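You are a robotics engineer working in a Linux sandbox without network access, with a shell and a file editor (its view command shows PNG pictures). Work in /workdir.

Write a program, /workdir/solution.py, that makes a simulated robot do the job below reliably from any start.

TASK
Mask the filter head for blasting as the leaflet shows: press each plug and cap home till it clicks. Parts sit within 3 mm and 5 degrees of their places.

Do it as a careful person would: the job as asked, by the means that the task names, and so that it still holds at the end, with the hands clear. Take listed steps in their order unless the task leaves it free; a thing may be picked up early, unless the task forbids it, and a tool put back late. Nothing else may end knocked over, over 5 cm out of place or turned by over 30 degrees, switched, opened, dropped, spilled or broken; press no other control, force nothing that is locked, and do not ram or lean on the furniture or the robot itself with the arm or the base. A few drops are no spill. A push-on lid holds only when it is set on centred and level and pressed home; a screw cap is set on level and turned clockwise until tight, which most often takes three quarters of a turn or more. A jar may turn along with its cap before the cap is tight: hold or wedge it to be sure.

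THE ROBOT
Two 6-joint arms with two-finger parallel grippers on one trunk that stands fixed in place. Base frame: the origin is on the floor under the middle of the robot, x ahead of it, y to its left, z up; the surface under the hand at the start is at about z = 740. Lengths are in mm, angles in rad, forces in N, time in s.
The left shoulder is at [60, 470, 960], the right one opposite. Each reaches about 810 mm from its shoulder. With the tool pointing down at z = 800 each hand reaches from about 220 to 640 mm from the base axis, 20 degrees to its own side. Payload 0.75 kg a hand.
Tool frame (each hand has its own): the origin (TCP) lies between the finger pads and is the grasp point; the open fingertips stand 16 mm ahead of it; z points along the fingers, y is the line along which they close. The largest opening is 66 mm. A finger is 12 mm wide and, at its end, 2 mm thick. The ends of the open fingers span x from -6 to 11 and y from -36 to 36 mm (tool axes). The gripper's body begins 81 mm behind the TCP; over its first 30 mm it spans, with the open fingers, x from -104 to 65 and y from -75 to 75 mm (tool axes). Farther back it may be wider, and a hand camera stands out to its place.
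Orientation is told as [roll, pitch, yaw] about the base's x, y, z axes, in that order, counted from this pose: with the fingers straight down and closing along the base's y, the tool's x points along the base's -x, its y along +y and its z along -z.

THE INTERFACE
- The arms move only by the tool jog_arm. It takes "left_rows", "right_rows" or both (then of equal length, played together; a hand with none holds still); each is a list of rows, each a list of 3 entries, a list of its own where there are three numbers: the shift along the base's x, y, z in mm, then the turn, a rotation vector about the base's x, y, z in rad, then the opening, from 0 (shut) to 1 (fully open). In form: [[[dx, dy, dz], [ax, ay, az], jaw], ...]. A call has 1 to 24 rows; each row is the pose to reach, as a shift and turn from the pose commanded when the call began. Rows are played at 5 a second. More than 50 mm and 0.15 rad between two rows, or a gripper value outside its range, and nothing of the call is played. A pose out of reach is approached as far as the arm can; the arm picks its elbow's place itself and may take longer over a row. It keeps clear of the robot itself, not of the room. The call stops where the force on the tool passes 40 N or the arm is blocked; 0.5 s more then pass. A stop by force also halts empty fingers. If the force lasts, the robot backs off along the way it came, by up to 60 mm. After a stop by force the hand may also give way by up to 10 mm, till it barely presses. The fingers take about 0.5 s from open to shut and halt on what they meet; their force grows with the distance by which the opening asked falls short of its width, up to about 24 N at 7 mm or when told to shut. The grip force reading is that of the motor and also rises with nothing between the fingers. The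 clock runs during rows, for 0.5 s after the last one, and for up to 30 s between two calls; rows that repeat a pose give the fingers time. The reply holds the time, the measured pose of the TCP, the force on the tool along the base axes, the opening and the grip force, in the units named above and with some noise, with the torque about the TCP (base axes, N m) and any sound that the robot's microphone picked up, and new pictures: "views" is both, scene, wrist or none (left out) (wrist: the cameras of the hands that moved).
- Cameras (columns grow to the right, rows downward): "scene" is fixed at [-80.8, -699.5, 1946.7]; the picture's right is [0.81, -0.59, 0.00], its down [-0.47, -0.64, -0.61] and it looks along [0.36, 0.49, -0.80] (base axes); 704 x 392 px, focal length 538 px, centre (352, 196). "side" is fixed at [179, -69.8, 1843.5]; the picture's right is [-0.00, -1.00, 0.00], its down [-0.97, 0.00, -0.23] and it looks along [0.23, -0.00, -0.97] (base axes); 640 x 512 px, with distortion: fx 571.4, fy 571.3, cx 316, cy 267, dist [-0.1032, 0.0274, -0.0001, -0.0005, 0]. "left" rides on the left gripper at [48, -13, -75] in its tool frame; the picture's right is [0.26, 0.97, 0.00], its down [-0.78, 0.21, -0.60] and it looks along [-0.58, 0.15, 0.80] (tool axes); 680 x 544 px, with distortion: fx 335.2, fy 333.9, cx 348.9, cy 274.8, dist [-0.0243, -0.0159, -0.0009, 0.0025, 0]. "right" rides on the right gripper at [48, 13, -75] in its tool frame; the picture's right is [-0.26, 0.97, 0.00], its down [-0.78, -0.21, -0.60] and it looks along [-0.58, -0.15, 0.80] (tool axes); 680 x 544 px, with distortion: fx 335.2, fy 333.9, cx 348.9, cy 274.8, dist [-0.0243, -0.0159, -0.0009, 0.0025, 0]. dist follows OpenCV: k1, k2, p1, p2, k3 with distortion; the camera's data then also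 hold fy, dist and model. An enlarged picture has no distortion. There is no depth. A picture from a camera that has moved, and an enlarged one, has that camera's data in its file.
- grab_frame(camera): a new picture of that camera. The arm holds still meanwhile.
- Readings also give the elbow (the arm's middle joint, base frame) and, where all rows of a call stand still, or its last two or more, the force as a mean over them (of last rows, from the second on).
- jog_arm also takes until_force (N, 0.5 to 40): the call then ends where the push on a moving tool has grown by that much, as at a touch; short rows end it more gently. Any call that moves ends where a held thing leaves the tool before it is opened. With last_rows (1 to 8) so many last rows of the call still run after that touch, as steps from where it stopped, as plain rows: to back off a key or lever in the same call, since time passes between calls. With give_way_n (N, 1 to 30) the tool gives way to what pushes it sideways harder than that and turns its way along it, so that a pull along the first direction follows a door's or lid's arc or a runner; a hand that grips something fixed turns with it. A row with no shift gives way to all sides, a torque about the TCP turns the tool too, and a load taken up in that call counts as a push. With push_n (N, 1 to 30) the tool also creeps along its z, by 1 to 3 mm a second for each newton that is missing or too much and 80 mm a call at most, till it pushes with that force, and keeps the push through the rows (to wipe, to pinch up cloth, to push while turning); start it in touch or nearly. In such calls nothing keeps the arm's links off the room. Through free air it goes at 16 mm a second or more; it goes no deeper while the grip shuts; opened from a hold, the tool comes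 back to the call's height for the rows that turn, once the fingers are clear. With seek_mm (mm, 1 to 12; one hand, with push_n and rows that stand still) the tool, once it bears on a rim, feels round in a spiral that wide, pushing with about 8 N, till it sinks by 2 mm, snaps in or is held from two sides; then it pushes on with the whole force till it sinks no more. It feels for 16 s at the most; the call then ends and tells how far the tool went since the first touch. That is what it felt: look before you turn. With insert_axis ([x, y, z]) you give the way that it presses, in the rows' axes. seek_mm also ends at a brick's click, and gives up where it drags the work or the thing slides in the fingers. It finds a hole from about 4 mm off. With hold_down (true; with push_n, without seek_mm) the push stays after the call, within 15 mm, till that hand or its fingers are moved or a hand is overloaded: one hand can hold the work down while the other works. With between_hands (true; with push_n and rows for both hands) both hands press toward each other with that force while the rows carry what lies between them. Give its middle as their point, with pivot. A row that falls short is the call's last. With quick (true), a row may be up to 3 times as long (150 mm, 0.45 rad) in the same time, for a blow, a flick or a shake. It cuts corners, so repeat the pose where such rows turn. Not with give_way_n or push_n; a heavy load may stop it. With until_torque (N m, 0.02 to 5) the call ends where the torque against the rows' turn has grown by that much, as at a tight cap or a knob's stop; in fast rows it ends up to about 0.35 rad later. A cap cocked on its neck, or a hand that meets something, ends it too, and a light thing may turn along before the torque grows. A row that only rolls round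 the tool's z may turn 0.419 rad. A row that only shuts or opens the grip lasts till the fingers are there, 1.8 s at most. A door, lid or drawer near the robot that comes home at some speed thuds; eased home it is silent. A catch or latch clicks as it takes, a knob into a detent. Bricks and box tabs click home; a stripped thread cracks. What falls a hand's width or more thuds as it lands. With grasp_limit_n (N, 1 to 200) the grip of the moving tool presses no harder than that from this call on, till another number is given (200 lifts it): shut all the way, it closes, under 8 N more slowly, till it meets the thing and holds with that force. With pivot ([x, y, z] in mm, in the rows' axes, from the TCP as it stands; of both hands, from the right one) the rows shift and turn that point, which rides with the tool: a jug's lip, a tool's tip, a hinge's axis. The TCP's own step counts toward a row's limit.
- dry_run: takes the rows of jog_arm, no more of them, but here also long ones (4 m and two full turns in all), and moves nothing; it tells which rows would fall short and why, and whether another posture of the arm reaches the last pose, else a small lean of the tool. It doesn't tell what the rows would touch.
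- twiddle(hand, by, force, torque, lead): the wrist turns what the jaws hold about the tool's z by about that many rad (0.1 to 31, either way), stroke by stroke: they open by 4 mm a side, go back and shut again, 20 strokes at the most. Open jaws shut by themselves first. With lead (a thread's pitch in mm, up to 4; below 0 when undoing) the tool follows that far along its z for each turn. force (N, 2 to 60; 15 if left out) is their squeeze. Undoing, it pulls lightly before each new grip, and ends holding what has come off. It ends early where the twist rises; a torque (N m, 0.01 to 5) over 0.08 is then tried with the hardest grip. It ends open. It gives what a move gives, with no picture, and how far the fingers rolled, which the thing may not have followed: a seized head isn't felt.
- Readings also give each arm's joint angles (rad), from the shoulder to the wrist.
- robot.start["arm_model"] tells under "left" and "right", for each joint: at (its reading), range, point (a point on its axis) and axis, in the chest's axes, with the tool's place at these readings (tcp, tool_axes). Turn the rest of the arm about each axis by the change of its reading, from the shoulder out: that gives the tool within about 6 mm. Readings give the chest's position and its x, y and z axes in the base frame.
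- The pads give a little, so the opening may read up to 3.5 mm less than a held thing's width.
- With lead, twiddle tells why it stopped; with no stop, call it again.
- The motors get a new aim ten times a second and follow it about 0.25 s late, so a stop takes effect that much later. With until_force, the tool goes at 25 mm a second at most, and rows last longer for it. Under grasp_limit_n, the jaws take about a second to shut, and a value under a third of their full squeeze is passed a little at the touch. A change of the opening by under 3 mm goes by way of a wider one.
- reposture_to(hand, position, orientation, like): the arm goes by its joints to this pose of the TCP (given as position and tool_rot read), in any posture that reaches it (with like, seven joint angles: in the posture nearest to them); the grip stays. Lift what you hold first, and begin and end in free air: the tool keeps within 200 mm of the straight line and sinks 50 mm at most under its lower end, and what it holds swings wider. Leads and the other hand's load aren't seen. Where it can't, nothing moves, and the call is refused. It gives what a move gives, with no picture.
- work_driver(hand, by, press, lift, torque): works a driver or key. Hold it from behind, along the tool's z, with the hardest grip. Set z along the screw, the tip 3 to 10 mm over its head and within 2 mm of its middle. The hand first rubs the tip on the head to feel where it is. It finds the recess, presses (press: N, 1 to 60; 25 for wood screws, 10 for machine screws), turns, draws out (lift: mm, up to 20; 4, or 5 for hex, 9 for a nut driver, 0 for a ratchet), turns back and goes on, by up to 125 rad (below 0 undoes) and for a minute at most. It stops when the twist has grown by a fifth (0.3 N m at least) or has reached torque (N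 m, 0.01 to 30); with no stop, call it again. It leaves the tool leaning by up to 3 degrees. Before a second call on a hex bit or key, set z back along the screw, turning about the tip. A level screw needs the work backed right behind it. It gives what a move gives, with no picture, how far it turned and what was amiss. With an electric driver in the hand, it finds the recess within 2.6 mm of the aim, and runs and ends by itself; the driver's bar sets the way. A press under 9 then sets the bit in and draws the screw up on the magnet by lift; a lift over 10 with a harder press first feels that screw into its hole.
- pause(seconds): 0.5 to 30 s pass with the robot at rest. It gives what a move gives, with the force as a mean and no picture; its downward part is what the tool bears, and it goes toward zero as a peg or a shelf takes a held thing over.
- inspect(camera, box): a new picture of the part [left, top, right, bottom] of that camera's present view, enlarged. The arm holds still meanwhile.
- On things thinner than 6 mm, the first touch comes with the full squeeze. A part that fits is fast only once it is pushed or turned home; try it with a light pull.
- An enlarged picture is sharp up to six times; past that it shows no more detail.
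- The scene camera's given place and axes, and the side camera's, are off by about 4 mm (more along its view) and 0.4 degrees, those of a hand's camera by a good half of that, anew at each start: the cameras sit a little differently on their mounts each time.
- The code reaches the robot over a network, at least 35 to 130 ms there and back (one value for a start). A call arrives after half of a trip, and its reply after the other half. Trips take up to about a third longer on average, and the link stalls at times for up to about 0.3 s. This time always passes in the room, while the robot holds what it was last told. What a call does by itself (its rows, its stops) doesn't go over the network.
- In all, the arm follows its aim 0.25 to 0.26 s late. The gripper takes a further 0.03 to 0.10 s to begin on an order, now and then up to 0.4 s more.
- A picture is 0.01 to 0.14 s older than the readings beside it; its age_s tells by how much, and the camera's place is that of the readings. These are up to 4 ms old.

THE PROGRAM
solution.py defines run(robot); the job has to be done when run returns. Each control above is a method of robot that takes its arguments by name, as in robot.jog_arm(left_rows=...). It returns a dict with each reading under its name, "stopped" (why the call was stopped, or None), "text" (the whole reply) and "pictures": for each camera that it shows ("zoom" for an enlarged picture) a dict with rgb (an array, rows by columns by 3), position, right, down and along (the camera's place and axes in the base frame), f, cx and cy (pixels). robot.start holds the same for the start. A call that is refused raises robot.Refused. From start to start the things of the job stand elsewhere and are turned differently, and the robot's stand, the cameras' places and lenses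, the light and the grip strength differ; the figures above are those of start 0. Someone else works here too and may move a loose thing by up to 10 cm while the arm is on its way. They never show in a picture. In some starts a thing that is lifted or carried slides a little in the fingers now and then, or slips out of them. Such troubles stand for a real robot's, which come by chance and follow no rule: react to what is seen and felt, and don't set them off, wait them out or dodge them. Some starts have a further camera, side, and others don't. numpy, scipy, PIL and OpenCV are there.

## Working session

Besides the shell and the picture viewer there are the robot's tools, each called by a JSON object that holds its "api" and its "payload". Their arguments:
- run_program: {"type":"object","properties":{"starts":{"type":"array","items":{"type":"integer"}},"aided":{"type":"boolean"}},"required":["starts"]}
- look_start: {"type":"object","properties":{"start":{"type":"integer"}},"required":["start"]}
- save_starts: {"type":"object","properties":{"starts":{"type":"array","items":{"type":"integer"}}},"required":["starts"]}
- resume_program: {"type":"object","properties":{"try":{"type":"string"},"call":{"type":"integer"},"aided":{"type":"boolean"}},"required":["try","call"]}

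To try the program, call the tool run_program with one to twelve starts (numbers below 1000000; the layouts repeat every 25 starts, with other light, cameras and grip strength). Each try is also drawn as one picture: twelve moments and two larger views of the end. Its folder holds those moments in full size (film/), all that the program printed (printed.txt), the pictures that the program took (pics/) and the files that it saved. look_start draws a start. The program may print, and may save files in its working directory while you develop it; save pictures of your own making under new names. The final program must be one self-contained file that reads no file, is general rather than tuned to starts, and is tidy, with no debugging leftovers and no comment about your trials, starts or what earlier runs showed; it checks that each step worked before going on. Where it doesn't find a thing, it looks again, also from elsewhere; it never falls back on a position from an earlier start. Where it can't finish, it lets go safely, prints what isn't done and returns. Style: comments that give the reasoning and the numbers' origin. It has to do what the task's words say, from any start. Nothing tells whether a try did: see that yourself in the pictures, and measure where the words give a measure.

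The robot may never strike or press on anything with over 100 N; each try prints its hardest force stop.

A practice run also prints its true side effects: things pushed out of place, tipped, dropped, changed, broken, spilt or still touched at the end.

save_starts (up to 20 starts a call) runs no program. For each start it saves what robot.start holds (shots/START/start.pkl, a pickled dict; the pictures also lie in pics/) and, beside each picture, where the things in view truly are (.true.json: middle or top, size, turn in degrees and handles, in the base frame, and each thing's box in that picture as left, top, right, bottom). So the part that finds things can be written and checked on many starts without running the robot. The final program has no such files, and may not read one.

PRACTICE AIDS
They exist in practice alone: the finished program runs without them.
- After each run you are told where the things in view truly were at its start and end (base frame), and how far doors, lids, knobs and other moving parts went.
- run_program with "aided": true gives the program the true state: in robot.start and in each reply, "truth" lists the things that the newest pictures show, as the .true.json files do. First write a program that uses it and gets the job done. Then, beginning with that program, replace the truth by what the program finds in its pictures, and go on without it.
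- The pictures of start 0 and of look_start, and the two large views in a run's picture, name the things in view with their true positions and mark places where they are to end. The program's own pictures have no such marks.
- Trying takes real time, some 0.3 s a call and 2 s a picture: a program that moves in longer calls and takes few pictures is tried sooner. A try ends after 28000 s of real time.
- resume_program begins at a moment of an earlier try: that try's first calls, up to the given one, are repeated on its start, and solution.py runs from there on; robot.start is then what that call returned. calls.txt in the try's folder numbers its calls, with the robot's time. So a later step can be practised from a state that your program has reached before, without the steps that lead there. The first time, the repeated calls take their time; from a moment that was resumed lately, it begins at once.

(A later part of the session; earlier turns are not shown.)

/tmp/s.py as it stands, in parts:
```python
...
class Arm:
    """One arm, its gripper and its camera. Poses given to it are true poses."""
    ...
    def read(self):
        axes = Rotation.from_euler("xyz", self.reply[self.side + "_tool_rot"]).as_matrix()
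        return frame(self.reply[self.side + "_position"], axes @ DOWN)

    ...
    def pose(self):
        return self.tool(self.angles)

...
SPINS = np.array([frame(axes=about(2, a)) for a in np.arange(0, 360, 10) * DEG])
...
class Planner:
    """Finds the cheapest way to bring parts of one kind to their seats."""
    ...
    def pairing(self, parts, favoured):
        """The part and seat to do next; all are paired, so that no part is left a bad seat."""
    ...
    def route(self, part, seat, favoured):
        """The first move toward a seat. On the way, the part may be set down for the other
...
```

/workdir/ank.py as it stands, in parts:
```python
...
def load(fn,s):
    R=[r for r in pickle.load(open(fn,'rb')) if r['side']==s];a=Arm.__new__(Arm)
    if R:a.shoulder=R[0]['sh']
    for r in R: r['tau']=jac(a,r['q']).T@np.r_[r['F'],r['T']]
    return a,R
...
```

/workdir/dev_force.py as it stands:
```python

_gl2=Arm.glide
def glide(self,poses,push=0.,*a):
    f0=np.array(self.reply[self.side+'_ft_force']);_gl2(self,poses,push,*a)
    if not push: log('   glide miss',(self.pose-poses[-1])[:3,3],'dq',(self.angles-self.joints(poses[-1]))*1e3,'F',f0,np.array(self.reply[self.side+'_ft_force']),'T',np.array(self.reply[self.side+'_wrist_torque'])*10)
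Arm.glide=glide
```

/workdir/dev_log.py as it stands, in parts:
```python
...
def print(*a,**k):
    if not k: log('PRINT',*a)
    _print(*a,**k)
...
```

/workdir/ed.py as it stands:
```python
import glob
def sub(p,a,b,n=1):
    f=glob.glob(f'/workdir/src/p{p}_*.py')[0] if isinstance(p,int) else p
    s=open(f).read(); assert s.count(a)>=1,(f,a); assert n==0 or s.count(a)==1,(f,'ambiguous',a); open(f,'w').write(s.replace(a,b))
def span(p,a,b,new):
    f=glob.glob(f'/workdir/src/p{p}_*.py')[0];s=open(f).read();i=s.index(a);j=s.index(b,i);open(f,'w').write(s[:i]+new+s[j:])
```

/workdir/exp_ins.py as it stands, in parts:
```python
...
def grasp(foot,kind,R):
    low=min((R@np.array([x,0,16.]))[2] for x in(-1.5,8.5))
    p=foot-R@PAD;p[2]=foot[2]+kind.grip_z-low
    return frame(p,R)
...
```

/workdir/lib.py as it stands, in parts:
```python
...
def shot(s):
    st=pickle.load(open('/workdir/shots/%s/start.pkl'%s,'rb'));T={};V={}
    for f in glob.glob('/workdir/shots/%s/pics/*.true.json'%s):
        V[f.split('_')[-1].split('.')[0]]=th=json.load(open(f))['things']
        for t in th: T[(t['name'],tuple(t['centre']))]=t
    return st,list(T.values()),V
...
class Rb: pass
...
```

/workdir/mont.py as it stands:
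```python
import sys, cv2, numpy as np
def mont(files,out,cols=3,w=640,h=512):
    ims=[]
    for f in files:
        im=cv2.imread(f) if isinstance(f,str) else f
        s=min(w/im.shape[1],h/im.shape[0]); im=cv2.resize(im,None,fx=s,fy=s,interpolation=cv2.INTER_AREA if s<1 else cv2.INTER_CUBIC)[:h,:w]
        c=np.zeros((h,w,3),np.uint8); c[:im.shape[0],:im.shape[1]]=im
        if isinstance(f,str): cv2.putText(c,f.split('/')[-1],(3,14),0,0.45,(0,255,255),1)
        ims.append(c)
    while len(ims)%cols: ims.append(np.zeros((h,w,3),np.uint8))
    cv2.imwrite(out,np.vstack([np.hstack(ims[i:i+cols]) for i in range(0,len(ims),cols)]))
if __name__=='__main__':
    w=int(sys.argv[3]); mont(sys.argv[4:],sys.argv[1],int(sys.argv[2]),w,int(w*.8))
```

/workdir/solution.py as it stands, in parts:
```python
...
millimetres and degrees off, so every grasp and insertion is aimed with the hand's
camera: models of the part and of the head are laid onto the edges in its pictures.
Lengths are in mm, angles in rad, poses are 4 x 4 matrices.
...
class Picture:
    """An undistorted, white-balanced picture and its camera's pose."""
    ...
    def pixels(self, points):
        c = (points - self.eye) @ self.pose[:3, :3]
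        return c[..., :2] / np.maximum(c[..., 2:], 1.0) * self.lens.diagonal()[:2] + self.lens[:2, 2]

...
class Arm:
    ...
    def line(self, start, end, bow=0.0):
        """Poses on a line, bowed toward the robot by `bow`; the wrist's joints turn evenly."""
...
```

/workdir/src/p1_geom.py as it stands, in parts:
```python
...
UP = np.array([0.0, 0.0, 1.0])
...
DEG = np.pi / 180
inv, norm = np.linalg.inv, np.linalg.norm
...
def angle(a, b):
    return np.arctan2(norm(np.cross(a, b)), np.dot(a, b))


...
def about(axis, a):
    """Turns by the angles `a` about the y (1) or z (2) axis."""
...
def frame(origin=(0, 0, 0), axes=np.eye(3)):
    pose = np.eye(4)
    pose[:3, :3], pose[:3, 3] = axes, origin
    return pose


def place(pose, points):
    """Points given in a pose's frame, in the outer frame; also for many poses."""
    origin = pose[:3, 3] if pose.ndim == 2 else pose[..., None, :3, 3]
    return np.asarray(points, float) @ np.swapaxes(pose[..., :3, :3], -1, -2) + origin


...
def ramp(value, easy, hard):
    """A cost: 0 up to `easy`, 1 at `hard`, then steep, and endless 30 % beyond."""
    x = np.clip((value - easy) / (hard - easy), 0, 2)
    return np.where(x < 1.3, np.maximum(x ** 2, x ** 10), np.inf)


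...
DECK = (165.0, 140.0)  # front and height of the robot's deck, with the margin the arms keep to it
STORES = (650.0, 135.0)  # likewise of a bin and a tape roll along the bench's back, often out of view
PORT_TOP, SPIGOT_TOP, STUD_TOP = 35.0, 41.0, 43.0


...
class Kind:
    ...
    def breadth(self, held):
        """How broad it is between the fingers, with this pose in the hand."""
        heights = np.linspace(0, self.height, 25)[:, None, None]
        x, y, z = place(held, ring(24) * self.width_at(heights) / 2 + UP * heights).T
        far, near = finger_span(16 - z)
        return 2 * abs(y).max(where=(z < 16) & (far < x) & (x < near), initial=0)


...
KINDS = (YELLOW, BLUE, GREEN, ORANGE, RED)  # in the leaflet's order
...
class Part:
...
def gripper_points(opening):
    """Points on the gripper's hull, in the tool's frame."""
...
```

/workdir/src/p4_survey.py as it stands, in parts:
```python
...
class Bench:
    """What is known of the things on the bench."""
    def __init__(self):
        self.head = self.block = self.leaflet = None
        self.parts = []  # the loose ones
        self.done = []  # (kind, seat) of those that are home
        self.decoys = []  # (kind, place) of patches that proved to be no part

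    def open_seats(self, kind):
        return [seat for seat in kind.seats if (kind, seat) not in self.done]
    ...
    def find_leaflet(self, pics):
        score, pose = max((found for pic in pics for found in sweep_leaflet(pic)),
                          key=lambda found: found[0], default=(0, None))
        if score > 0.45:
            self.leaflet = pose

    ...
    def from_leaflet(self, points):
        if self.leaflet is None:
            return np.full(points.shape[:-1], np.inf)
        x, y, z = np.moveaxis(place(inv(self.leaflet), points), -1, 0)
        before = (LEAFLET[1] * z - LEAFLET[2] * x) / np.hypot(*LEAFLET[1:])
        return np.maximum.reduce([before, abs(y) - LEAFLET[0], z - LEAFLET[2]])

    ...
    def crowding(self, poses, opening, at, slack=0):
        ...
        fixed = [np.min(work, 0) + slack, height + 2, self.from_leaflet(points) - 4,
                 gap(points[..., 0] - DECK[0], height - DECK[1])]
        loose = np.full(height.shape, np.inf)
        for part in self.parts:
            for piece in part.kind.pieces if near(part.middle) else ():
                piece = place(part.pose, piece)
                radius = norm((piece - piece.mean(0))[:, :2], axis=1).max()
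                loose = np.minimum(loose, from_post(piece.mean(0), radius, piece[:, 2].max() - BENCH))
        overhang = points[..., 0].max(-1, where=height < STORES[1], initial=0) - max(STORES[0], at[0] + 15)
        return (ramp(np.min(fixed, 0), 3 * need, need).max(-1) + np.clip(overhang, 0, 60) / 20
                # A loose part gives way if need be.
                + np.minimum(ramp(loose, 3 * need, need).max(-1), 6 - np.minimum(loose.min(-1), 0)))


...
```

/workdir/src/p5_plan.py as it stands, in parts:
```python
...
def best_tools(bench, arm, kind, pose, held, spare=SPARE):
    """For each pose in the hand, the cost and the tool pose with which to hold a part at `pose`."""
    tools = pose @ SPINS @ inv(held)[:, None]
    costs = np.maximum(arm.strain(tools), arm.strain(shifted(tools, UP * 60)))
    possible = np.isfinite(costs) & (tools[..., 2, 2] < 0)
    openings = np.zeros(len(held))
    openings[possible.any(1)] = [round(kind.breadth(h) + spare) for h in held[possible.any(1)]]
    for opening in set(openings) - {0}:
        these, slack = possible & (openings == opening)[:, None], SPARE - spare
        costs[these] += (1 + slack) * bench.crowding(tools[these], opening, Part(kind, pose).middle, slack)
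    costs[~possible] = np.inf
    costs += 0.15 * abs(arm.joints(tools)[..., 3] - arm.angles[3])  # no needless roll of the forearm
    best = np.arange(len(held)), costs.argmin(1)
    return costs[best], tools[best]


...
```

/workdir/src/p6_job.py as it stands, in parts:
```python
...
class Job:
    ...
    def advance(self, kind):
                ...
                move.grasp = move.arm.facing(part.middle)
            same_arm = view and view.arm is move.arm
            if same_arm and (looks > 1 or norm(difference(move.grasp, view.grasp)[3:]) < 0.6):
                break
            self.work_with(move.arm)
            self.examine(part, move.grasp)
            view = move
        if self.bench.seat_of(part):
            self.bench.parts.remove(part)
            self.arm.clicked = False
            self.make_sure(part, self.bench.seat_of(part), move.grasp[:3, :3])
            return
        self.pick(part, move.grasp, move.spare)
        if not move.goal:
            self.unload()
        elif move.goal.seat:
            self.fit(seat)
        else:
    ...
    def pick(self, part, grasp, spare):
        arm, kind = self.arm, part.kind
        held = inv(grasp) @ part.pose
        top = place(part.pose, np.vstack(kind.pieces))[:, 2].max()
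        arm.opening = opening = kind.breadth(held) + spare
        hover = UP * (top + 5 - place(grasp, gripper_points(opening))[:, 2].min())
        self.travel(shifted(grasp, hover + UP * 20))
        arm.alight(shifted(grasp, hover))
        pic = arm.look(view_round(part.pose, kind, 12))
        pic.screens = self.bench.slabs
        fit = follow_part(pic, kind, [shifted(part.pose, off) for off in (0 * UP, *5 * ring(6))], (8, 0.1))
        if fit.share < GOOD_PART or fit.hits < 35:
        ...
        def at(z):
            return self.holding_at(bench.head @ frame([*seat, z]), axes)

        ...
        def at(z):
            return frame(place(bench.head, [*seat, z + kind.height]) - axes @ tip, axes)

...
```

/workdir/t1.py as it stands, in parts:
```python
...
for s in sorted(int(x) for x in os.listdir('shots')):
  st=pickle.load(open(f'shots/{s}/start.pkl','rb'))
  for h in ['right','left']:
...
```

```bash
cd /workdir && cat src/p*.py > solution.py; n=$(grep -n "don't get down" runs/035_start8704/log.txt | head -1 | cut -d: -f1); sed -n "$((n-14)),$((n+40))p" runs/035_start8704/log.txt | cut -c1-200; echo; n=$(grep -n "out of reach" runs/035_start7778/log.txt | head -1 | cut -d: -f1); sed -n "$((n-18)),$((n+22))p" runs/035_start7778/log.txt | cut -c1-170
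```

```text
152   see_head = True Fit<491.0 -44.9 740.4 t0.1> 237 0.88
152   follow_part = Fit<548.9 -45.7 765.0 t0.8> 94 0.79
152   follow_part = Fit<552.2 -49.3 766.1 t13.9> 73 0.63
152 > advance green plug
152   route = Move 5.6 left <689.0 366.3 778.5 t160.0> q[-0.2 1. 0.9 0.1 0.9 -0.2] -> None <355.0 15.0 740.0 t0.0>
154   follow_part = Fit<677.2 380.5 733.3 t0.3> 98 0.90
154   route = Move 5.5 left <672.3 379.2 778.5 t160.0> q[-0.2 0.9 1. 0.1 0.8 -0.3] -> None <355.0 15.0 740.0 t0.0>
154 > pick g<673.2 379.2 740.0 t0.0> <672.3 379.2 778.5 t160.0> 12.0
156   alight = [-0.7 -1.3 -0.3]
157   follow_part = Fit<676.1 380.2 734.9 t0.1> 103 0.87
158   alight = [-0.2 -0.5 -1.5]
159    glide miss [ 3.2 -0.3 10.8] dq [ -1.7 -17.4 1. 8.8 -1.8 -0.8] F [ 1.8 -0.1 2.7] [-11.1 2.7 12.4] T [6.5 0.8 2.7]
160    glide miss [ 5.7 -0.7 16.3] dq [ -2.1 -22.8 -5.2 11. 0.1 0.6] F [-11.1 2.7 12.4] [-13.5 1.6 15.1] T [8.7 1. 3.5]
160   lower = None [ 5.7 -0.7 14.8]
160 PRINT After 5 parts: the fingers don't get down to the green plug
160 > recover
163   grip 66.0 65.6 [-0.2 -0.5 0.3]
170   find_head = True Fit<498.0 -57.2 732.9 t0.7> 553 0.90
170   follow_block = True <488.0 228.0 740.0 t0.0> <491.5 225.6 740.0 t0.0>
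170   survey = (. .) head <498.0 -57.2 740.0 t0.0> block <491.5 225.6 740.0 t0.0> leaf <696.0 -72.0 740.0 t0.0> (g<677.2 380.1 737.4 t0.3> o<294.1 20.1 740.0 t0.0> o<338.8 -128.0 740.0 t0.0> r<576.1 -
170 > advance green plug
170   route = Move 6.0 left <676.2 380.2 775.9 t159.7> q[-0.1 1. 1. 0. 0.8 -0.1] -> None <355.0 15.0 740.0 t0.0>
172   follow_part = Fit<678.6 379.6 735.8 t1.2> 99 0.90
172   route = Move 5.5 left <674.4 379.6 778.5 t160.0> q[-0.2 0.9 1. 0.1 0.8 -0.2] -> None <355.0 15.0 740.0 t0.0>
172 > pick g<675.3 379.6 740.0 t0.0> <674.4 379.6 778.5 t160.0> 12.0
174   alight = [-0.4 -1.7 0. ]
175   follow_part = Fit<677.2 379.9 737.6 t0.5> 104 0.89
176   alight = [-0.7 -1. -1.6]
177   alight = [-2.5 -0.7 -3.3]
178   alight = [1.3 1.5 1.3]
179   alight = [ 0.5 1.4 -0.8]
180    glide miss [2.9 0.6 8.8] dq [ 2.3 -13.2 -1.7 -2.9 0.2 1.5] F [-1.4 0.5 2.1] [-8.5 1.8 9.8] T [ 4.6 -0.3 1.8]
181    glide miss [ 5.6 0.3 14.5] dq [ 2.2 -20.2 -4.8 -1.3 -2.4 3.4] F [-8.5 1.8 9.8] [-8.7 1.5 12.8] T [ 6.7 -0.4 2.3]
181   lower = None [ 5.6 0.3 13. ]
181 PRINT After 5 parts: the fingers don't get down to the green plug
181 > recover
184   grip 66.0 65.4 [-0.4 -1.3 0.5]
191   find_head = True Fit<498.1 -57.2 733.1 t0.7> 561 0.90
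191   follow_block = True <488.0 228.0 740.0 t0.0> <491.6 225.6 740.0 t0.0>
191   survey = (. .) head <498.1 -57.2 740.0 t0.0> block <491.6 225.6 740.0 t0.0> leaf <696.0 -72.0 740.0 t0.0> (g<677.8 379.8 738.8 t0.5> o<294.2 20.1 740.0 t0.0> o<338.9 -127.9 740.0 t0.0> r<576.1 -
191 > advance green plug
191   route = Move 6.0 left <676.7 379.7 777.3 t159.5> q[-0.2 1. 1. 0.1 0.8 -0.2] -> None <355.0 15.0 740.0 t0.0>
193   follow_part = Fit<679.7 380.1 736.0 t0.5> 100 0.90
193   route = Move 5.5 left <675.9 379.7 778.5 t160.0> q[-0.2 1. 1. 0.1 0.8 -0.2] -> None <355.0 15.0 740.0 t0.0>
193 > pick g<676.7 379.8 740.0 t0.0> <675.9 379.7 778.5 t160.0> 12.0
195   alight = [-0. -0.4 0.5]
196   follow_part = Fit<677.4 380.2 738.9 t0.4> 102 0.87
197   alight = [0.4 0.5 1. ]
198    glide miss [ 0.5 -0.1 2. ] dq [-1.3 -3.1 -0.4 5.3 1.1 -0.3] F [3. 0.1 2.2] [ 2.6 -0.3 3.2] T [ 0.6 1.3 -0.5]
199    glide miss [-0.3 -0.3 -0.9] dq [-2. 2.1 -1.1 6. 1.5 -7.8] F [ 2.6 -0.3 3.2] [-1.9 0. 3.7] T [ 0.6 0.9 -1. ]
199   lower = None [-0.3 -0.3 -2.4]
200   grip 0.0 14.5 [-0.5 -0.6 -0.4]
202   follow_part = Fit<674.5 379.9 808.9 t0.9> 67 0.89
202   see_load = None <11.0 0.2 33.1 t160.7> 14.5
202 > set_down

161   follow_part = Fit<549.6 -143.9 763.6 t3.5> 70 0.61
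161 > advance green plug
161   route = Move 4.4 left <621.0 52.8 776.4 t130.0> q[-0.7 1.1 1. 0.9 0.4 -1.1] -> (-48, 54) <542.8 -96.2 765.0 t0.0>
165   follow_part = Fit<640.9 44.8 737.1 t1.9> 98 0.78
165   route = Move 4.2 left <629.6 47.9 776.4 t130.0> q[-0.7 1.1 0.9 0.9 0.4 -1.1] -> (-48, 54) <542.8 -96.2 765.0 t0.0>
165 > pick g<636.3 45.9 740.0 t0.0> <629.6 47.9 776.4 t130.0> 12.0
167   alight = [-2.1 -1.2 -3.1]
168   follow_part = Fit<637.9 46.4 739.9 t1.1> 115 0.89
169   alight = [ 0.4 1.3 -1.1]
170   alight = [ 0.1 -0.3 -0.6]
171    glide miss [-0.2 -0.3 1.3] dq [-1.3 -1.5 -2.2 -3.1 5.9 5.9] F [-9.5 9. 4.1] [-6.6 6.5 3.8] T [1.3 0.4 0.7]
172    glide miss [-0.9 -0.1 0.2] dq [-1.5 -2.7 3.9 1.9 1.9 2.1] F [-6.6 6.5 3.8] [-7.6 7.9 5. ] T [0.9 0.8 0.2]
172   lower = None [-0.9 -0.1 -1.1]
173   grip 0.0 14.5 [ 0.1 -0.9 -0. ]
175   follow_part = Fit<639.5 42.9 818.3 t1.4> 70 0.85
175   see_load = None <21.9 -0.1 28.2 t130.4> 14.6
175 > fit (-48 54)
177   see_head = True Fit<497.6 -148.3 740.4 t0.3> 258 0.91
177 PRINT After 5 parts: as the green plug sits in the fingers, its place is out of reach
177 > recover
180   follow_part = Fit<541.6 -97.1 821.5 t1.0> 72 0.88
180   see_load = None <21.9 -0.1 28.4 t131.3> 14.5
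180 > set_down
182   alight = [-0.8 1. -2.6]
183    glide miss [-0.9 0.8 -2. ] dq [-0. 1.9 2.5 -0.7 0.6 -3.5] F [-5.2 6.2 3.8] [-5.1 6.1 4.3] T [ 0.3 0.8 -0.7]
184    glide miss [-0.6 0.5 -2. ] dq [-0.6 2.1 2.8 -4.4 -2.1 -1.2] F [-5.1 6.1 4.3] [-4.2 5.2 3.9] T [ 0.3 0.8 -0.6]
185    glide miss [-0.2 -0.3 0. ] dq [-1. -0.5 1.9 -5.8 -2.9 -1. ] F [-4.2 5.2 3.9] [-5.6 7.4 6.1] T [-0.1 1.3 0.4]
186    glide miss [-0.1 -0.6 2. ] dq [-0.7 -3.4 -1.1 5.4 1. -8.9] F [-5.6 7.4 6.1] [-4.7 7.3 6.4] T [0.3 0.4 0.8]
187    glide miss [ 0.5 -1.7 3.9] dq [ -1.4 -5. -3.8 5. 0.2 -10.1] F [-4.7 7.3 6.4] [-4.7 7.5 7.6] T [0.9 0.6 0.5]
188    glide miss [ 0.5 -1.8 -0. ] dq [-1.4 4.3 -7.1 -3.5 -1.3 2.1] F [-4.7 7.5 7.6] [-4.1 3.4 5.4] T [-0.5 -0.4 0.8]
189   grip 26.5 26.6 [ 0. 0.4 -1. ]
190   put = None g<370.6 -77.0 739.9 t0.2>
191   grip 66.0 65.9 [-1.1 -0. 0. ]
199   find_head = True Fit<488.6 -152.8 744.7 t0.0> 591 0.89
199   follow_block = True <476.0 132.0 740.0 t0.0> <479.5 129.4 740.0 t0.0>
199   survey = (. .) head <488.6 -152.8 740.0 t0.0> block <479.5 129.4 740.0 t0.0> leaf <696.0 -248.0 740.0 t0.0> (g<370.6 -77.0 739.9 t0.2> o<332.8 -186.4 740.0 t0.0> o<
199 > advance green plug
199   route = Move 0.5 right <370.0 -77.4 778.4 t160.1> q[ 0.9 0.6 1.7 -0. 0.5 0.1] -> (-48, 54) <542.4 -104.6 765.0 t0.0>
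201   see_head = True Fit<488.4 -146.3 740.0 t0.3> 350 0.94
201   follow_part = Fit<362.3 -72.2 735.8 t1.0> 96 0.88
201   route = Move 0.0 right <359.7 -75.1 778.5 t160.0> q[ 0.9 0.6 1.8 0. 0.4 -0. ] -> (-48, 54) <542.5 -98.2 765.0 t0.2>
```

```bash
cd /workdir; cat > t20.py <<'E'
import json,cv2,numpy as np,pickle,sys
sys.path.insert(0,'.')
import solution as S
tiles=[]
for s in range(25):
    st=pickle.load(open(f'shots/{s}/start.pkl','rb'))
    row=[]
    for n in ('scene','side'):
        X,Y=np.meshgrid(np.arange(1000,560,-3.),np.arange(760,280,-3.),indexing='ij')
        if n in st['pictures']:
            p=S.Picture(st['pictures'][n])
            uv=p.pixels(np.dstack([X,Y,X*0+860])).astype(np.float32)
            im=cv2.remap(p.grey,uv[...,0],uv[...,1],cv2.INTER_CUBIC)
            im=cv2.cvtColor(np.uint8(np.clip(im*380,0,255)),cv2.COLOR_GRAY2BGR)
            for x in (650,): cv2.line(im,(0,int((1000-x)/3)),(200,int((1000-x)/3)),(0,0,255))
            for y in (400,): cv2.line(im,(int((760-y)/3),0),(int((760-y)/3),200),(0,0,255))
        else: im=np.zeros(X.shape+(3,),np.uint8)
        cv2.putText(im,str(s),(2,14),0,0.5,(0,255,255));row.append(im)
    tiles.append(np.hstack(row))
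cv2.imwrite('v/a.png',np.vstack([np.hstack(tiles[i:i+5]) for i in range(0,25,5)]))
E
python3 t20.py
```

```text
(no output)
```

View /workdir/v/a.png

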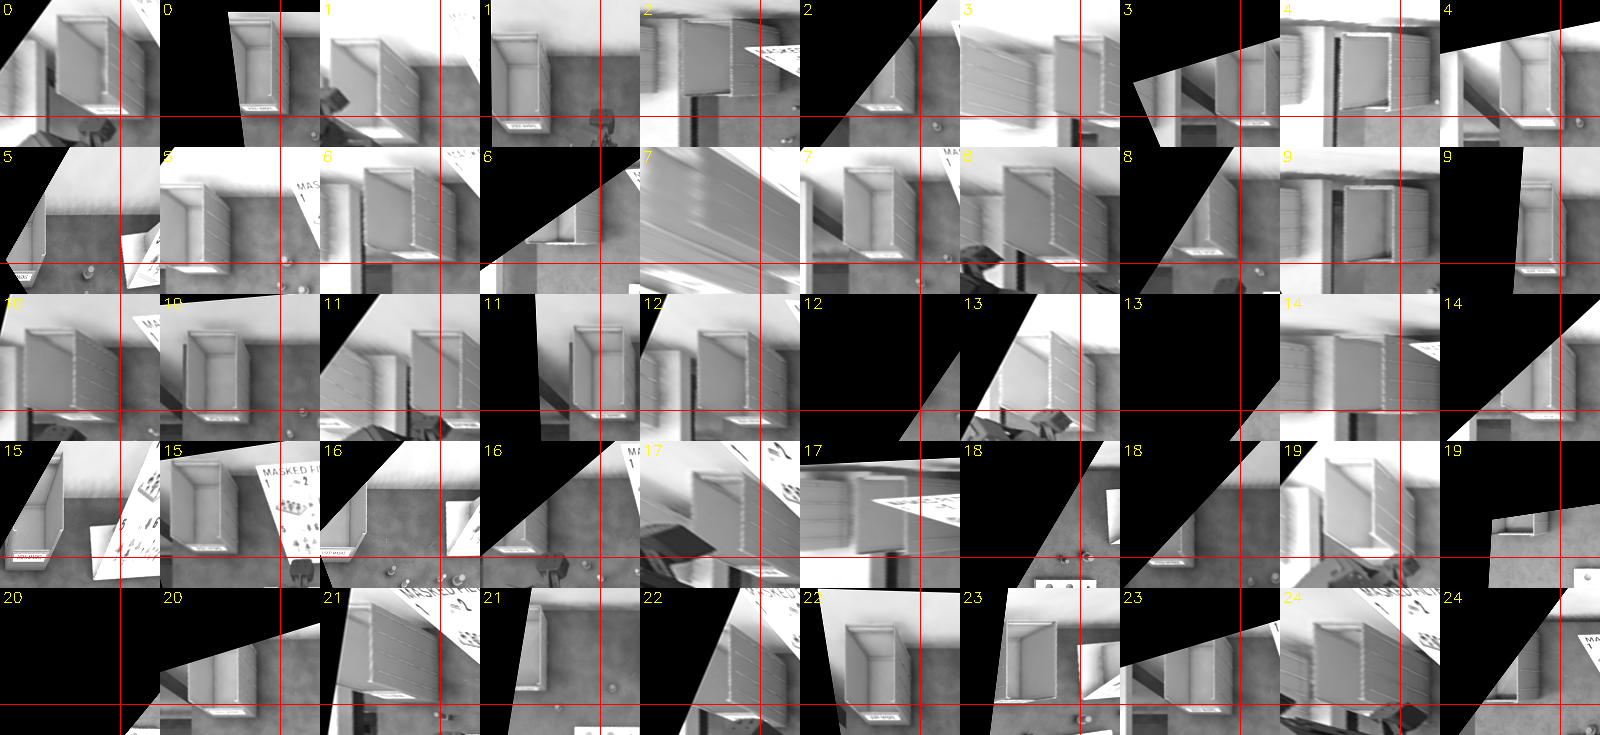

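```bash
cd /workdir && cat src/p*.py > /tmp/old_solution.py && python3 - <<'E'
from ed import *
sub(1,'''STORES = (650.0, 135.0)  # likewise of a bin and a tape roll along the bench's back, often out of view
''','''STORES = (650.0, 135.0)  # likewise of a bin and a tape roll along the bench's back, often out of view
BIN_SIDE = 310.0  # the bin stands at the bench's left end, beyond this y
''')
sub(4,'''        overhang = points[..., 0].max(-1, where=height < STORES[1], initial=0) - max(STORES[0], at[0] + 15)
        return (ramp(np.min(fixed, 0), 3 * need, need).max(-1) + np.clip(overhang, 0, 60) / 20
''','''        # The stores may begin just behind the part, and the bin also just to its left.
        behind = points[..., 0] - max(STORES[0], at[0] + 15)
        beside = (points[..., :2] - [STORES[0], max(BIN_SIDE, at[1] + 30)]).min(-1)
        overhang = np.maximum(behind, 2 * beside).max(-1, where=height < STORES[1], initial=0)
        return (ramp(np.min(fixed, 0), 3 * need, need).max(-1) + np.minimum(overhang, 90) / 20
''')
sub(4,'''        self.decoys = []  # (kind, place) of patches that proved to be no part
''','''        self.decoys = []  # (kind, place) of patches that proved to be no part
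        self.failed_grasps = []  # tool poses
''')
sub(5,'''    tools = pose @ SPINS @ inv(held)[:, None]
''','''    tools, middle = pose @ SPINS @ inv(held)[:, None], Part(kind, pose).middle
''')
sub(5,'''opening, Part(kind, pose).middle, slack)
    costs[~possible] = np.inf
''','''opening, middle, slack)
    costs[~possible] = np.inf
    for failed in bench.failed_grasps:  # something unseen may be in the way: turn the hand by 0.6 rad
        if norm(failed[:3, 3] - middle) < 35:
            costs += 4 * np.maximum(1 - norm((tools - failed)[..., :3, :3], axis=(-2, -1)) / 0.85, 0)
''')
sub(6,'''        held = inv(grasp) @ part.pose
        top =''','''        self.bench.failed_grasps.append(grasp)  # unless it works
        held = inv(grasp) @ part.pose
        top =''')
sub(6,'''        self.bench.parts.remove(part)
        self.load, self.held = part''','''        self.bench.failed_grasps.pop()
        self.bench.parts.remove(part)
        self.load, self.held = part''')
E
cat src/p*.py > /tmp/new_solution.py; cat lib.py | head -50; nproc
```

```text
import pickle,glob,sys,json,time,os
exec(''.join(open(f).read() for f in sorted(glob.glob('/workdir/src/p*.py'))))
from mont import mont
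np.set_printoptions(precision=1,suppress=True,linewidth=200)
def data_of(png):
    d=json.load(open(png[:-4]+'.json'));d['rgb']=cv2.imread(png)[...,::-1].copy();return d
def bgr(data):
    pic=Picture(data);rgb=np.asarray(data['rgb'])
    if 'dist' in data: rgb=cv2.undistort(rgb,pic.lens,np.array(data['dist'],float))
    return rgb[...,::-1].copy()
def overlay(im,pic,image,edges,pose,faint=.008,near=1.):
    p,t,s=edges(place(inv(pose),pic.eye));p=place(pose,p);k=(pic.depth(p)>10)&pic.shows(pic.pixels(p));p,t,s=p[k],t[k],s[k]
    if len(p)==0: return im
    n=unit(np.cross(t@pose[:3,:3].T,p-pic.eye)@pic.pose[:3,:2]);o,c=find_edges(image,pic.pixels(p),n,s,max(3,2*near),faint)
    for uv,a,b in zip(pic.pixels(p),o,c): cv2.circle(im,tuple(np.round(uv).astype(int)),1,(255,0,0) if b<.5 else (0,255,0) if abs(a)<near else (0,0,255),-1)
    return im
def shot(s):
    st=pickle.load(open('/workdir/shots/%s/start.pkl'%s,'rb'));T={};V={}
    for f in glob.glob('/workdir/shots/%s/pics/*.true.json'%s):
        V[f.split('_')[-1].split('.')[0]]=th=json.load(open(f))['things']
        for t in th: T[(t['name'],tuple(t['centre']))]=t
    return st,list(T.values()),V
SHOTS=sorted(int(s) for s in os.listdir('/workdir/shots'))
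class Rb: pass
def run_pics(run):
    """{call: (Picture with true-ish pose and finger mask, bgr, file, arm)} lazily"""
    d=f'/workdir/runs/{run}';P=sorted(pickle.load(open(d+'/pics.pkl','rb')),key=lambda p:p[0])
    files=sorted((f for f in glob.glob(d+'/pics/*.png') if not os.path.basename(f).startswith('000') and 'scene' not in f and 'side' not in f),key=lambda f:int(os.path.basename(f).split('_')[0]))
    M={p[0]:(p,f) for p,f in zip(P,files)}
    def get(n):
        p,f=M[n];data=data_of(f);pic=Picture(data);pic.pose=p[2]
        r=Rb();r.start=shot(0)[0];a=Arm(r,p[1])
        a.reply={p[1]+'_position':p[3][:3,3],p[1]+'_tool_rot':Rotation.from_matrix(p[3][:3,:3]@DOWN).as_euler('xyz'),p[1]+'_gripper_width':p[4]}
        pic.hidden|=a.fingers_in(pic);return pic,bgr(data),f,a
    get.calls=sorted(M);get.file=lambda n:M[n][1]
    return get
2
```

```bash
cd /workdir && cat > t21.py <<'E'
import sys
from lib import shot,Rb
exec(open(sys.argv[1]).read())
np.set_printoptions(precision=1,suppress=True,linewidth=200)
def dense(op):
    h=gripper_points(op);n=len(h)
    rail=np.array([[x,y,z] for x in(-35,0,35) for y in np.arange(-75,76,7.5) for z in(-81,-100)])
    return np.vstack([h,rail])
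def setup(s):
    st,T,_=shot(s);r=Rb();r.start=st;arms=[Arm(r,x) for x in('left','right')]
    b=Bench();pics=[Picture(st['pictures'][n]) for n in('side','scene') if n in st['pictures']]
    b.find_leaflet(pics)
    for t in T:
        c=t['centre'];P=frame([c[0],c[1],740],about(2,t['yaw']*DEG))
        if t['name']=='filter head': b.head=P
        elif t['name']=='plug block': b.block=P
        else:
            for k in KINDS:
                if k.name.split()[0]==t['name'].split()[0] and not any(norm(p.pose[:2,3]-c[:2])<6 for p in b.parts): b.parts.append(Part(k,frame(P[:3,3]),True))
    return b,arms
def pen(mv,part,bx,by):
    op=part.kind.breadth(inv(mv.grasp)@part.pose)+mv.spare;p=place(mv.grasp,dense(op))
    return np.minimum.reduce([p[:,0]-bx,p[:,1]-by,by+150-p[:,1],864-p[:,2]]).max()
def tries(b,arms,part,bx,by):
    b.failed_grasps=[];out=[]
    for i in range(5 if 'new' in sys.argv[1] else 1):
        pl=Planner(b,arms,part.kind);_,seat=pl.pairing([part],arms[0]);mv=pl.route(part,seat,arms[0])
        if np.isinf(mv.cost): out.append('inf');break
        d=pen(mv,part,bx,by);z=mv.grasp[:3,2]
        out.append('%s[s%d h%d c%.1f %s d%d]'%('X' if d>-2 else '',angle(z,-UP)/DEG+.5,np.arctan2(z[1],z[0])/DEG,mv.cost,'seat' if mv.goal and mv.goal.seat else 'stop',d))
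        if d<-2: break
        b.failed_grasps.append(mv.grasp)
    return ' '.join(out)
rng=np.random.default_rng(0)
for s in range(25):
    b,arms=setup(s)
    if b.block is None: print(s,'noblock');continue
    bx=655+50*round((b.block[0,3]-486)/50);by=425+50*round((b.block[1,3]-231)/50)
    if sys.argv[2]=='real':
        for p in b.parts:
            if p.pose[0,3]>620 and p.pose[1,3]>250: print(s,p.kind.name[0],p.pose[:2,3],(bx,by),tries(b,arms,p,bx,by))
    elif by<500:
        for i in range(3):
            while True:
                xy=rng.uniform([610,by-85],[735,by+60])
                if (xy[1]<by-30 or xy[0]<bx-30) and b.from_leaflet(np.r_[xy,756])>30 and all(norm(p.pose[:2,3]-xy)>45 for p in b.parts): break
            p=Part(KINDS[1+i],frame([*xy,740]),True);b.parts.append(p)
            print(s,p.kind.name[0],xy.round(),(xy-[bx,by]).round(),tries(b,arms,p,bx,by));b.parts.pop()
E
export OMP_NUM_THREADS=1 OPENBLAS_NUM_THREADS=1; (python3 t21.py /tmp/old_solution.py real > /tmp/o1.txt &  python3 t21.py /tmp/new_solution.py real > /tmp/n1.txt; wait); paste /tmp/o1.txt <(sed 's/.*) //' /tmp/n1.txt); (python3 t21.py /tmp/old_solution.py rand > /tmp/o2.txt &  python3 t21.py /tmp/new_solution.py rand > /tmp/n2.txt; wait); paste /tmp/o2.txt <(sed 's/.*\.\] //' /tmp/n2.txt)
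```

```text
0 g [637. 336.] (705, 425) [s20 h0 c0.0 seat d-60]	[s20 h0 c0.0 seat d-60]
0 g [673. 257.] (705, 425) [s25 h-10 c0.1 seat d-85]	[s30 h10 c0.2 seat d-96]
2 g [668. 397.] (705, 475) [s40 h29 c0.9 seat d-55]	[s40 h29 c0.9 seat d-55]
4 g [682. 375.] (655, 425) X[s30 h-10 c0.3 seat d-1]	[s35 h29 c0.7 seat d-16]
5 b [705. 432.] (655, 625) [s25 h0 c0.1 seat d-118]	[s35 h29 c1.1 seat d-138]
5 g [622. 449.] (655, 625) [s20 h0 c0.0 seat d-101]	[s20 h0 c0.0 seat d-101]
7 g [717. 366.] (705, 475) [s55 h29 c6.5 seat d-72]	[s55 h29 c6.5 seat d-72]
7 g [639. 454.] (705, 475) [s20 h0 c5.8 stop d-28]	[s20 h0 c5.8 stop d-28]
8 o [664. 397.] (705, 475) [s25 h-10 c0.1 seat d-32]	[s30 h19 c0.3 seat d-46]
9 b [661. 275.] (655, 425) [s20 h0 c0.0 seat d-75]	[s30 h19 c0.2 seat d-84]
10 b [666. 290.] (655, 525) [s20 h0 c0.0 seat d-160]	[s35 h20 c0.5 seat d-171]
10 g [699. 350.] (655, 525) [s25 h-10 c0.0 seat d-87]	[s35 h29 c0.9 seat d-120]
10 o [628. 392.] (655, 525) [s20 h-10 c0.0 seat d-53]	[s20 h-10 c0.0 seat d-53]
12 g [652. 286.] (655, 425) [s30 h-19 c0.3 seat d-46]	[s30 h10 c0.4 seat d-67]
16 b [647. 257.] (705, 625) [s20 h0 c0.0 seat d-293]	[s25 h0 c0.1 seat d-293]
16 g [678. 490.] (705, 625) [s20 h0 c0.0 seat d-60]	[s30 h29 c1.0 seat d-76]
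16 o [632. 442.] (705, 625) [s20 h0 c0.0 seat d-108]	[s20 h0 c0.0 seat d-108]
16 o [652. 317.] (705, 625) [s20 h0 c0.0 seat d-233]	[s25 h10 c0.1 seat d-234]
18 b [626. 307.] (655, 575) [s20 h-10 c0.0 seat d-182]	[s20 h-10 c0.0 seat d-182]
19 g [653. 258.] (705, 475) [s20 h0 c0.0 seat d-142]	[s25 h0 c0.1 seat d-142]
21 g [725. 364.] (705, 575) [s30 h-10 c0.3 seat d-122]	[s45 h29 c2.1 seat d-165]
21 g [661. 540.] (705, 575) [s25 h10 c0.1 seat d-32]	[s30 h19 c0.2 seat d-34]
22 g [636. 283.] (655, 475) [s20 h0 c0.0 seat d-117]	[s20 h0 c0.0 seat d-117]
0 b [690. 379.] [-15. -46.] [s20 h0 c0.0 seat d-8]	[s40 h29 c1.0 seat d-25]
0 g [712. 340.] [  7. -85.] [s30 h-10 c0.2 seat d-8]	[s40 h29 c1.1 seat d-49]
0 o [717. 345.] [ 12. -80.] [s30 h-10 c0.2 seat d-3]	[s45 h29 c1.7 seat d-51]
2 b [647. 451.] [-58. -24.] [s25 h0 c0.0 seat d-32]	[s25 h0 c0.0 seat d-32]
2 g [614. 408.] [-91. -67.] [s40 h40 c1.0 seat d-76]	[s40 h40 c1.0 seat d-76]
2 o [627. 495.] [-78.  20.] [s20 h0 c0.0 seat d-33]	[s20 h0 c0.0 seat d-33]
3 b [676. 285.] [ 21. -40.] X[s35 h-19 c0.6 seat d6]	[s40 h29 c0.8 seat d-12]
3 g [727. 292.] [ 72. -33.] X[s35 h-10 c6.1 stop d19]	X[s55 h20 c7.6 seat d0] X[s50 h19 c9.7 stop d3] X[s35 h-10 c10.6 stop d19] X[s55 h20 c11.6 seat d0] X[s55 h-40 c11.7 seat d47]
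3 o [681. 287.] [ 26. -38.] X[s40 h10 c0.7 seat d0]	[s40 h29 c0.9 seat d-9]
4 b [621. 461.] [-34.  36.] [s20 h0 c0.0 seat d-27]	[s20 h0 c0.0 seat d-27]
4 g [720. 348.] [ 65. -77.] X[s35 h-10 c0.3 seat d6]	[s45 h29 c1.7 seat d-30]
4 o [639. 348.] [-16. -77.] [s20 h0 c0.0 seat d-11]	[s20 h0 c0.0 seat d-11]
6 b [661. 419.] [-44. -56.] [s25 h0 c0.1 seat d-32]	[s30 h19 c0.2 seat d-34]
6 g [621. 474.] [-84.  -1.] [s35 h29 c0.9 seat d-53]	[s35 h29 c0.9 seat d-53]
6 o [647. 487.] [-58.  12.] [s25 h0 c0.1 seat d-32]	[s25 h0 c0.1 seat d-32]
7 b [635. 527.] [-70.  52.] [s35 h-19 c0.6 seat d-51]	[s35 h-19 c0.6 seat d-51]
7 g [656. 405.] [-49. -70.] [s20 h0 c5.8 stop d-42]	[s25 h10 c6.0 stop d-39]
7 o [665. 528.] [-40.  53.] [s35 h-19 c0.5 seat d-29]	[s35 h20 c0.6 seat d-29]
8 b [672. 452.] [-33. -23.] [s25 h0 c0.1 seat d-26]	[s30 h19 c0.6 seat d-32]
8 g [662. 497.] [-43.  22.] [s45 h-30 c1.4 seat d-29]	[s45 h29 c1.4 seat d-29]
8 o [624. 496.] [-81.  21.] [s25 h0 c0.1 seat d-47]	[s25 h0 c0.1 seat d-47]
9 b [612. 465.] [-43.  40.] [s20 h0 c0.0 seat d-28]	[s20 h0 c0.0 seat d-28]
9 g [670. 374.] [ 15. -51.] [s35 h10 c0.4 seat d-9]	[s35 h20 c0.5 seat d-13]
9 o [615. 446.] [-40.  21.] [s20 h0 c0.0 seat d-28]	[s20 h0 c0.0 seat d-28]
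11 b [687. 244.] [ 32. -81.] [s40 h0 c0.7 seat d-5]	[s40 h10 c0.7 seat d-12]
11 g [700. 242.] [ 45. -83.] X[s35 h-19 c0.3 seat d5]	[s40 h10 c0.9 seat d-14]
11 o [726. 250.] [ 71. -75.] X[s40 h-19 c6.5 stop d17]	X[s40 h0 c8.4 stop d0] [s45 h10 c9.5 stop d-9]
12 b [715. 350.] [ 60. -75.] X[s30 h-10 c0.2 seat d6]	[s40 h29 c1.5 seat d-25]
12 g [642. 375.] [-13. -50.] [s30 h0 c0.4 seat d-15]	[s30 h0 c0.4 seat d-15]
12 o [721. 373.] [ 66. -52.] X[s30 h-10 c0.2 seat d15]	[s45 h29 c1.7 seat d-6]
13 b [626. 432.] [-29. -43.] [s20 h0 c0.0 seat d-22]	[s20 h0 c0.0 seat d-22]
13 g [730. 444.] [ 75. -31.] X[s30 h0 c0.2 seat d15]	[s45 h40 c1.9 seat d-2]
13 o [716. 411.] [ 61. -64.] X[s25 h-10 c0.1 seat d12]	[s40 h29 c1.2 seat d-14]
14 b [615. 459.] [-40.  34.] [s20 h0 c0.0 seat d-28]	[s20 h0 c0.0 seat d-28]
14 g [611. 393.] [-44. -32.] [s30 h-30 c0.3 seat d-17]	[s30 h-30 c0.3 seat d-17]
14 o [620. 435.] [-35.  10.] [s25 h0 c0.1 seat d-28]	[s25 h0 c0.1 seat d-28]
17 b [728. 358.] [ 73. -67.] X[s35 h-10 c0.3 seat d16]	[s45 h29 c2.7 seat d-20]
17 g [718. 349.] [ 63. -76.] X[s30 h-10 c0.2 seat d5]	[s45 h20 c2.0 seat d-19]
17 o [707. 385.] [ 52. -40.] X[s25 h-10 c0.1 seat d12]	X[s35 h29 c0.7 seat d0] X[s40 h10 c3.9 seat d2] X[s25 h-30 c3.9 seat d27] [s45 h40 c4.8 seat d-19]
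19 b [644. 515.] [-61.  40.] [s20 h0 c0.0 seat d-28]	[s25 h0 c0.1 seat d-32]
19 g [653. 534.] [-52.  59.] [s20 h0 c0.0 seat d-28]	[s25 h10 c0.1 seat d-32]
19 o [649. 416.] [-56. -59.] [s20 h0 c0.0 seat d-33]	[s25 h10 c0.1 seat d-32]
22 b [718. 426.] [ 63. -49.] X[s25 h0 c0.1 seat d12]	X[s40 h29 c1.3 seat d-1] [s45 h40 c4.4 seat d-16]
22 g [699. 414.] [ 44. -61.] X[s25 h0 c0.1 seat d8]	[s35 h29 c0.8 seat d-12]
22 o [675. 403.] [ 20. -72.] [s20 h0 c0.0 seat d-2]	[s35 h29 c0.9 seat d-31]
23 b [611. 502.] [-44.  27.] [s25 h0 c0.1 seat d-32]	[s25 h0 c0.1 seat d-32]
23 g [650. 417.] [ -5. -58.] [s20 h0 c0.0 seat d-2]	[s25 h10 c0.1 seat d-14]
23 o [694. 418.] [ 39. -57.] [s45 h29 c1.4 seat d-24]	[s45 h29 c1.4 seat d-24]
```

```bash
cd /workdir && python3 - <<'E'
from ed import *
sub(4,"at[1] + 30)]).min(-1)","at[1] + 25)]).min(-1)")
sub(4,"np.minimum(overhang, 90) / 20","overhang / 20")
E
cat src/p*.py > /tmp/new_solution.py; export OMP_NUM_THREADS=1 OPENBLAS_NUM_THREADS=1; (python3 t21.py /tmp/new_solution.py rand > /tmp/n2.txt &  python3 t21.py /tmp/new_solution.py real > /tmp/n1.txt; wait); grep -v "c0.0" /tmp/n1.txt; grep -E "X|d-[0-9]\]" /tmp/n2.txt
```

```text
0 g [673. 257.] (705, 425) [s30 h10 c0.2 seat d-96]
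2 g [668. 397.] (705, 475) [s40 h29 c0.9 seat d-55]
4 g [682. 375.] (655, 425) [s35 h29 c0.7 seat d-16]
5 b [705. 432.] (655, 625) [s35 h39 c1.4 seat d-149]
7 g [717. 366.] (705, 475) [s55 h29 c6.5 seat d-72]
7 g [639. 454.] (705, 475) [s20 h0 c5.8 stop d-28]
8 o [664. 397.] (705, 475) [s30 h19 c0.4 seat d-46]
9 b [661. 275.] (655, 425) [s30 h19 c0.2 seat d-84]
10 b [666. 290.] (655, 525) [s35 h20 c0.8 seat d-171]
10 g [699. 350.] (655, 525) [s35 h29 c1.4 seat d-120]
12 g [652. 286.] (655, 425) [s30 h10 c0.4 seat d-67]
16 b [647. 257.] (705, 625) [s25 h0 c0.1 seat d-293]
16 g [678. 490.] (705, 625) [s30 h29 c1.0 seat d-76]
16 o [652. 317.] (705, 625) [s20 h10 c0.2 seat d-233]
19 g [653. 258.] (705, 475) [s25 h0 c0.1 seat d-142]
21 g [725. 364.] (705, 575) [s45 h29 c2.1 seat d-165]
21 g [661. 540.] (705, 575) [s30 h19 c0.3 seat d-34]
3 g [727. 292.] [ 72. -33.] X[s55 h20 c8.1 seat d0] X[s45 h19 c9.8 stop d8] X[s55 h10 c11.3 seat d9] X[s35 h-30 c11.4 stop d39] X[s50 h10 c13.0 stop d11]
3 o [681. 287.] [ 26. -38.] [s40 h29 c0.9 seat d-9]
11 o [726. 250.] [ 71. -75.] X[s40 h0 c8.4 stop d0] [s45 h10 c9.5 stop d-9]
12 o [721. 373.] [ 66. -52.] [s40 h29 c1.8 seat d-2]
13 g [730. 444.] [ 75. -31.] [s45 h40 c1.9 seat d-2]
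17 o [707. 385.] [ 52. -40.] X[s35 h29 c1.2 seat d0] X[s40 h10 c3.9 seat d2] X[s25 h-30 c4.4 seat d27] [s45 h40 c4.8 seat d-19]
```

```bash
cd /workdir && cat src/p*.py > solution.py && mkdir -p bak/src036 && cp src/* bak/src036/ && awk 'length>110{print FNR": "length}' solution.py
```

```text
(no output)
```

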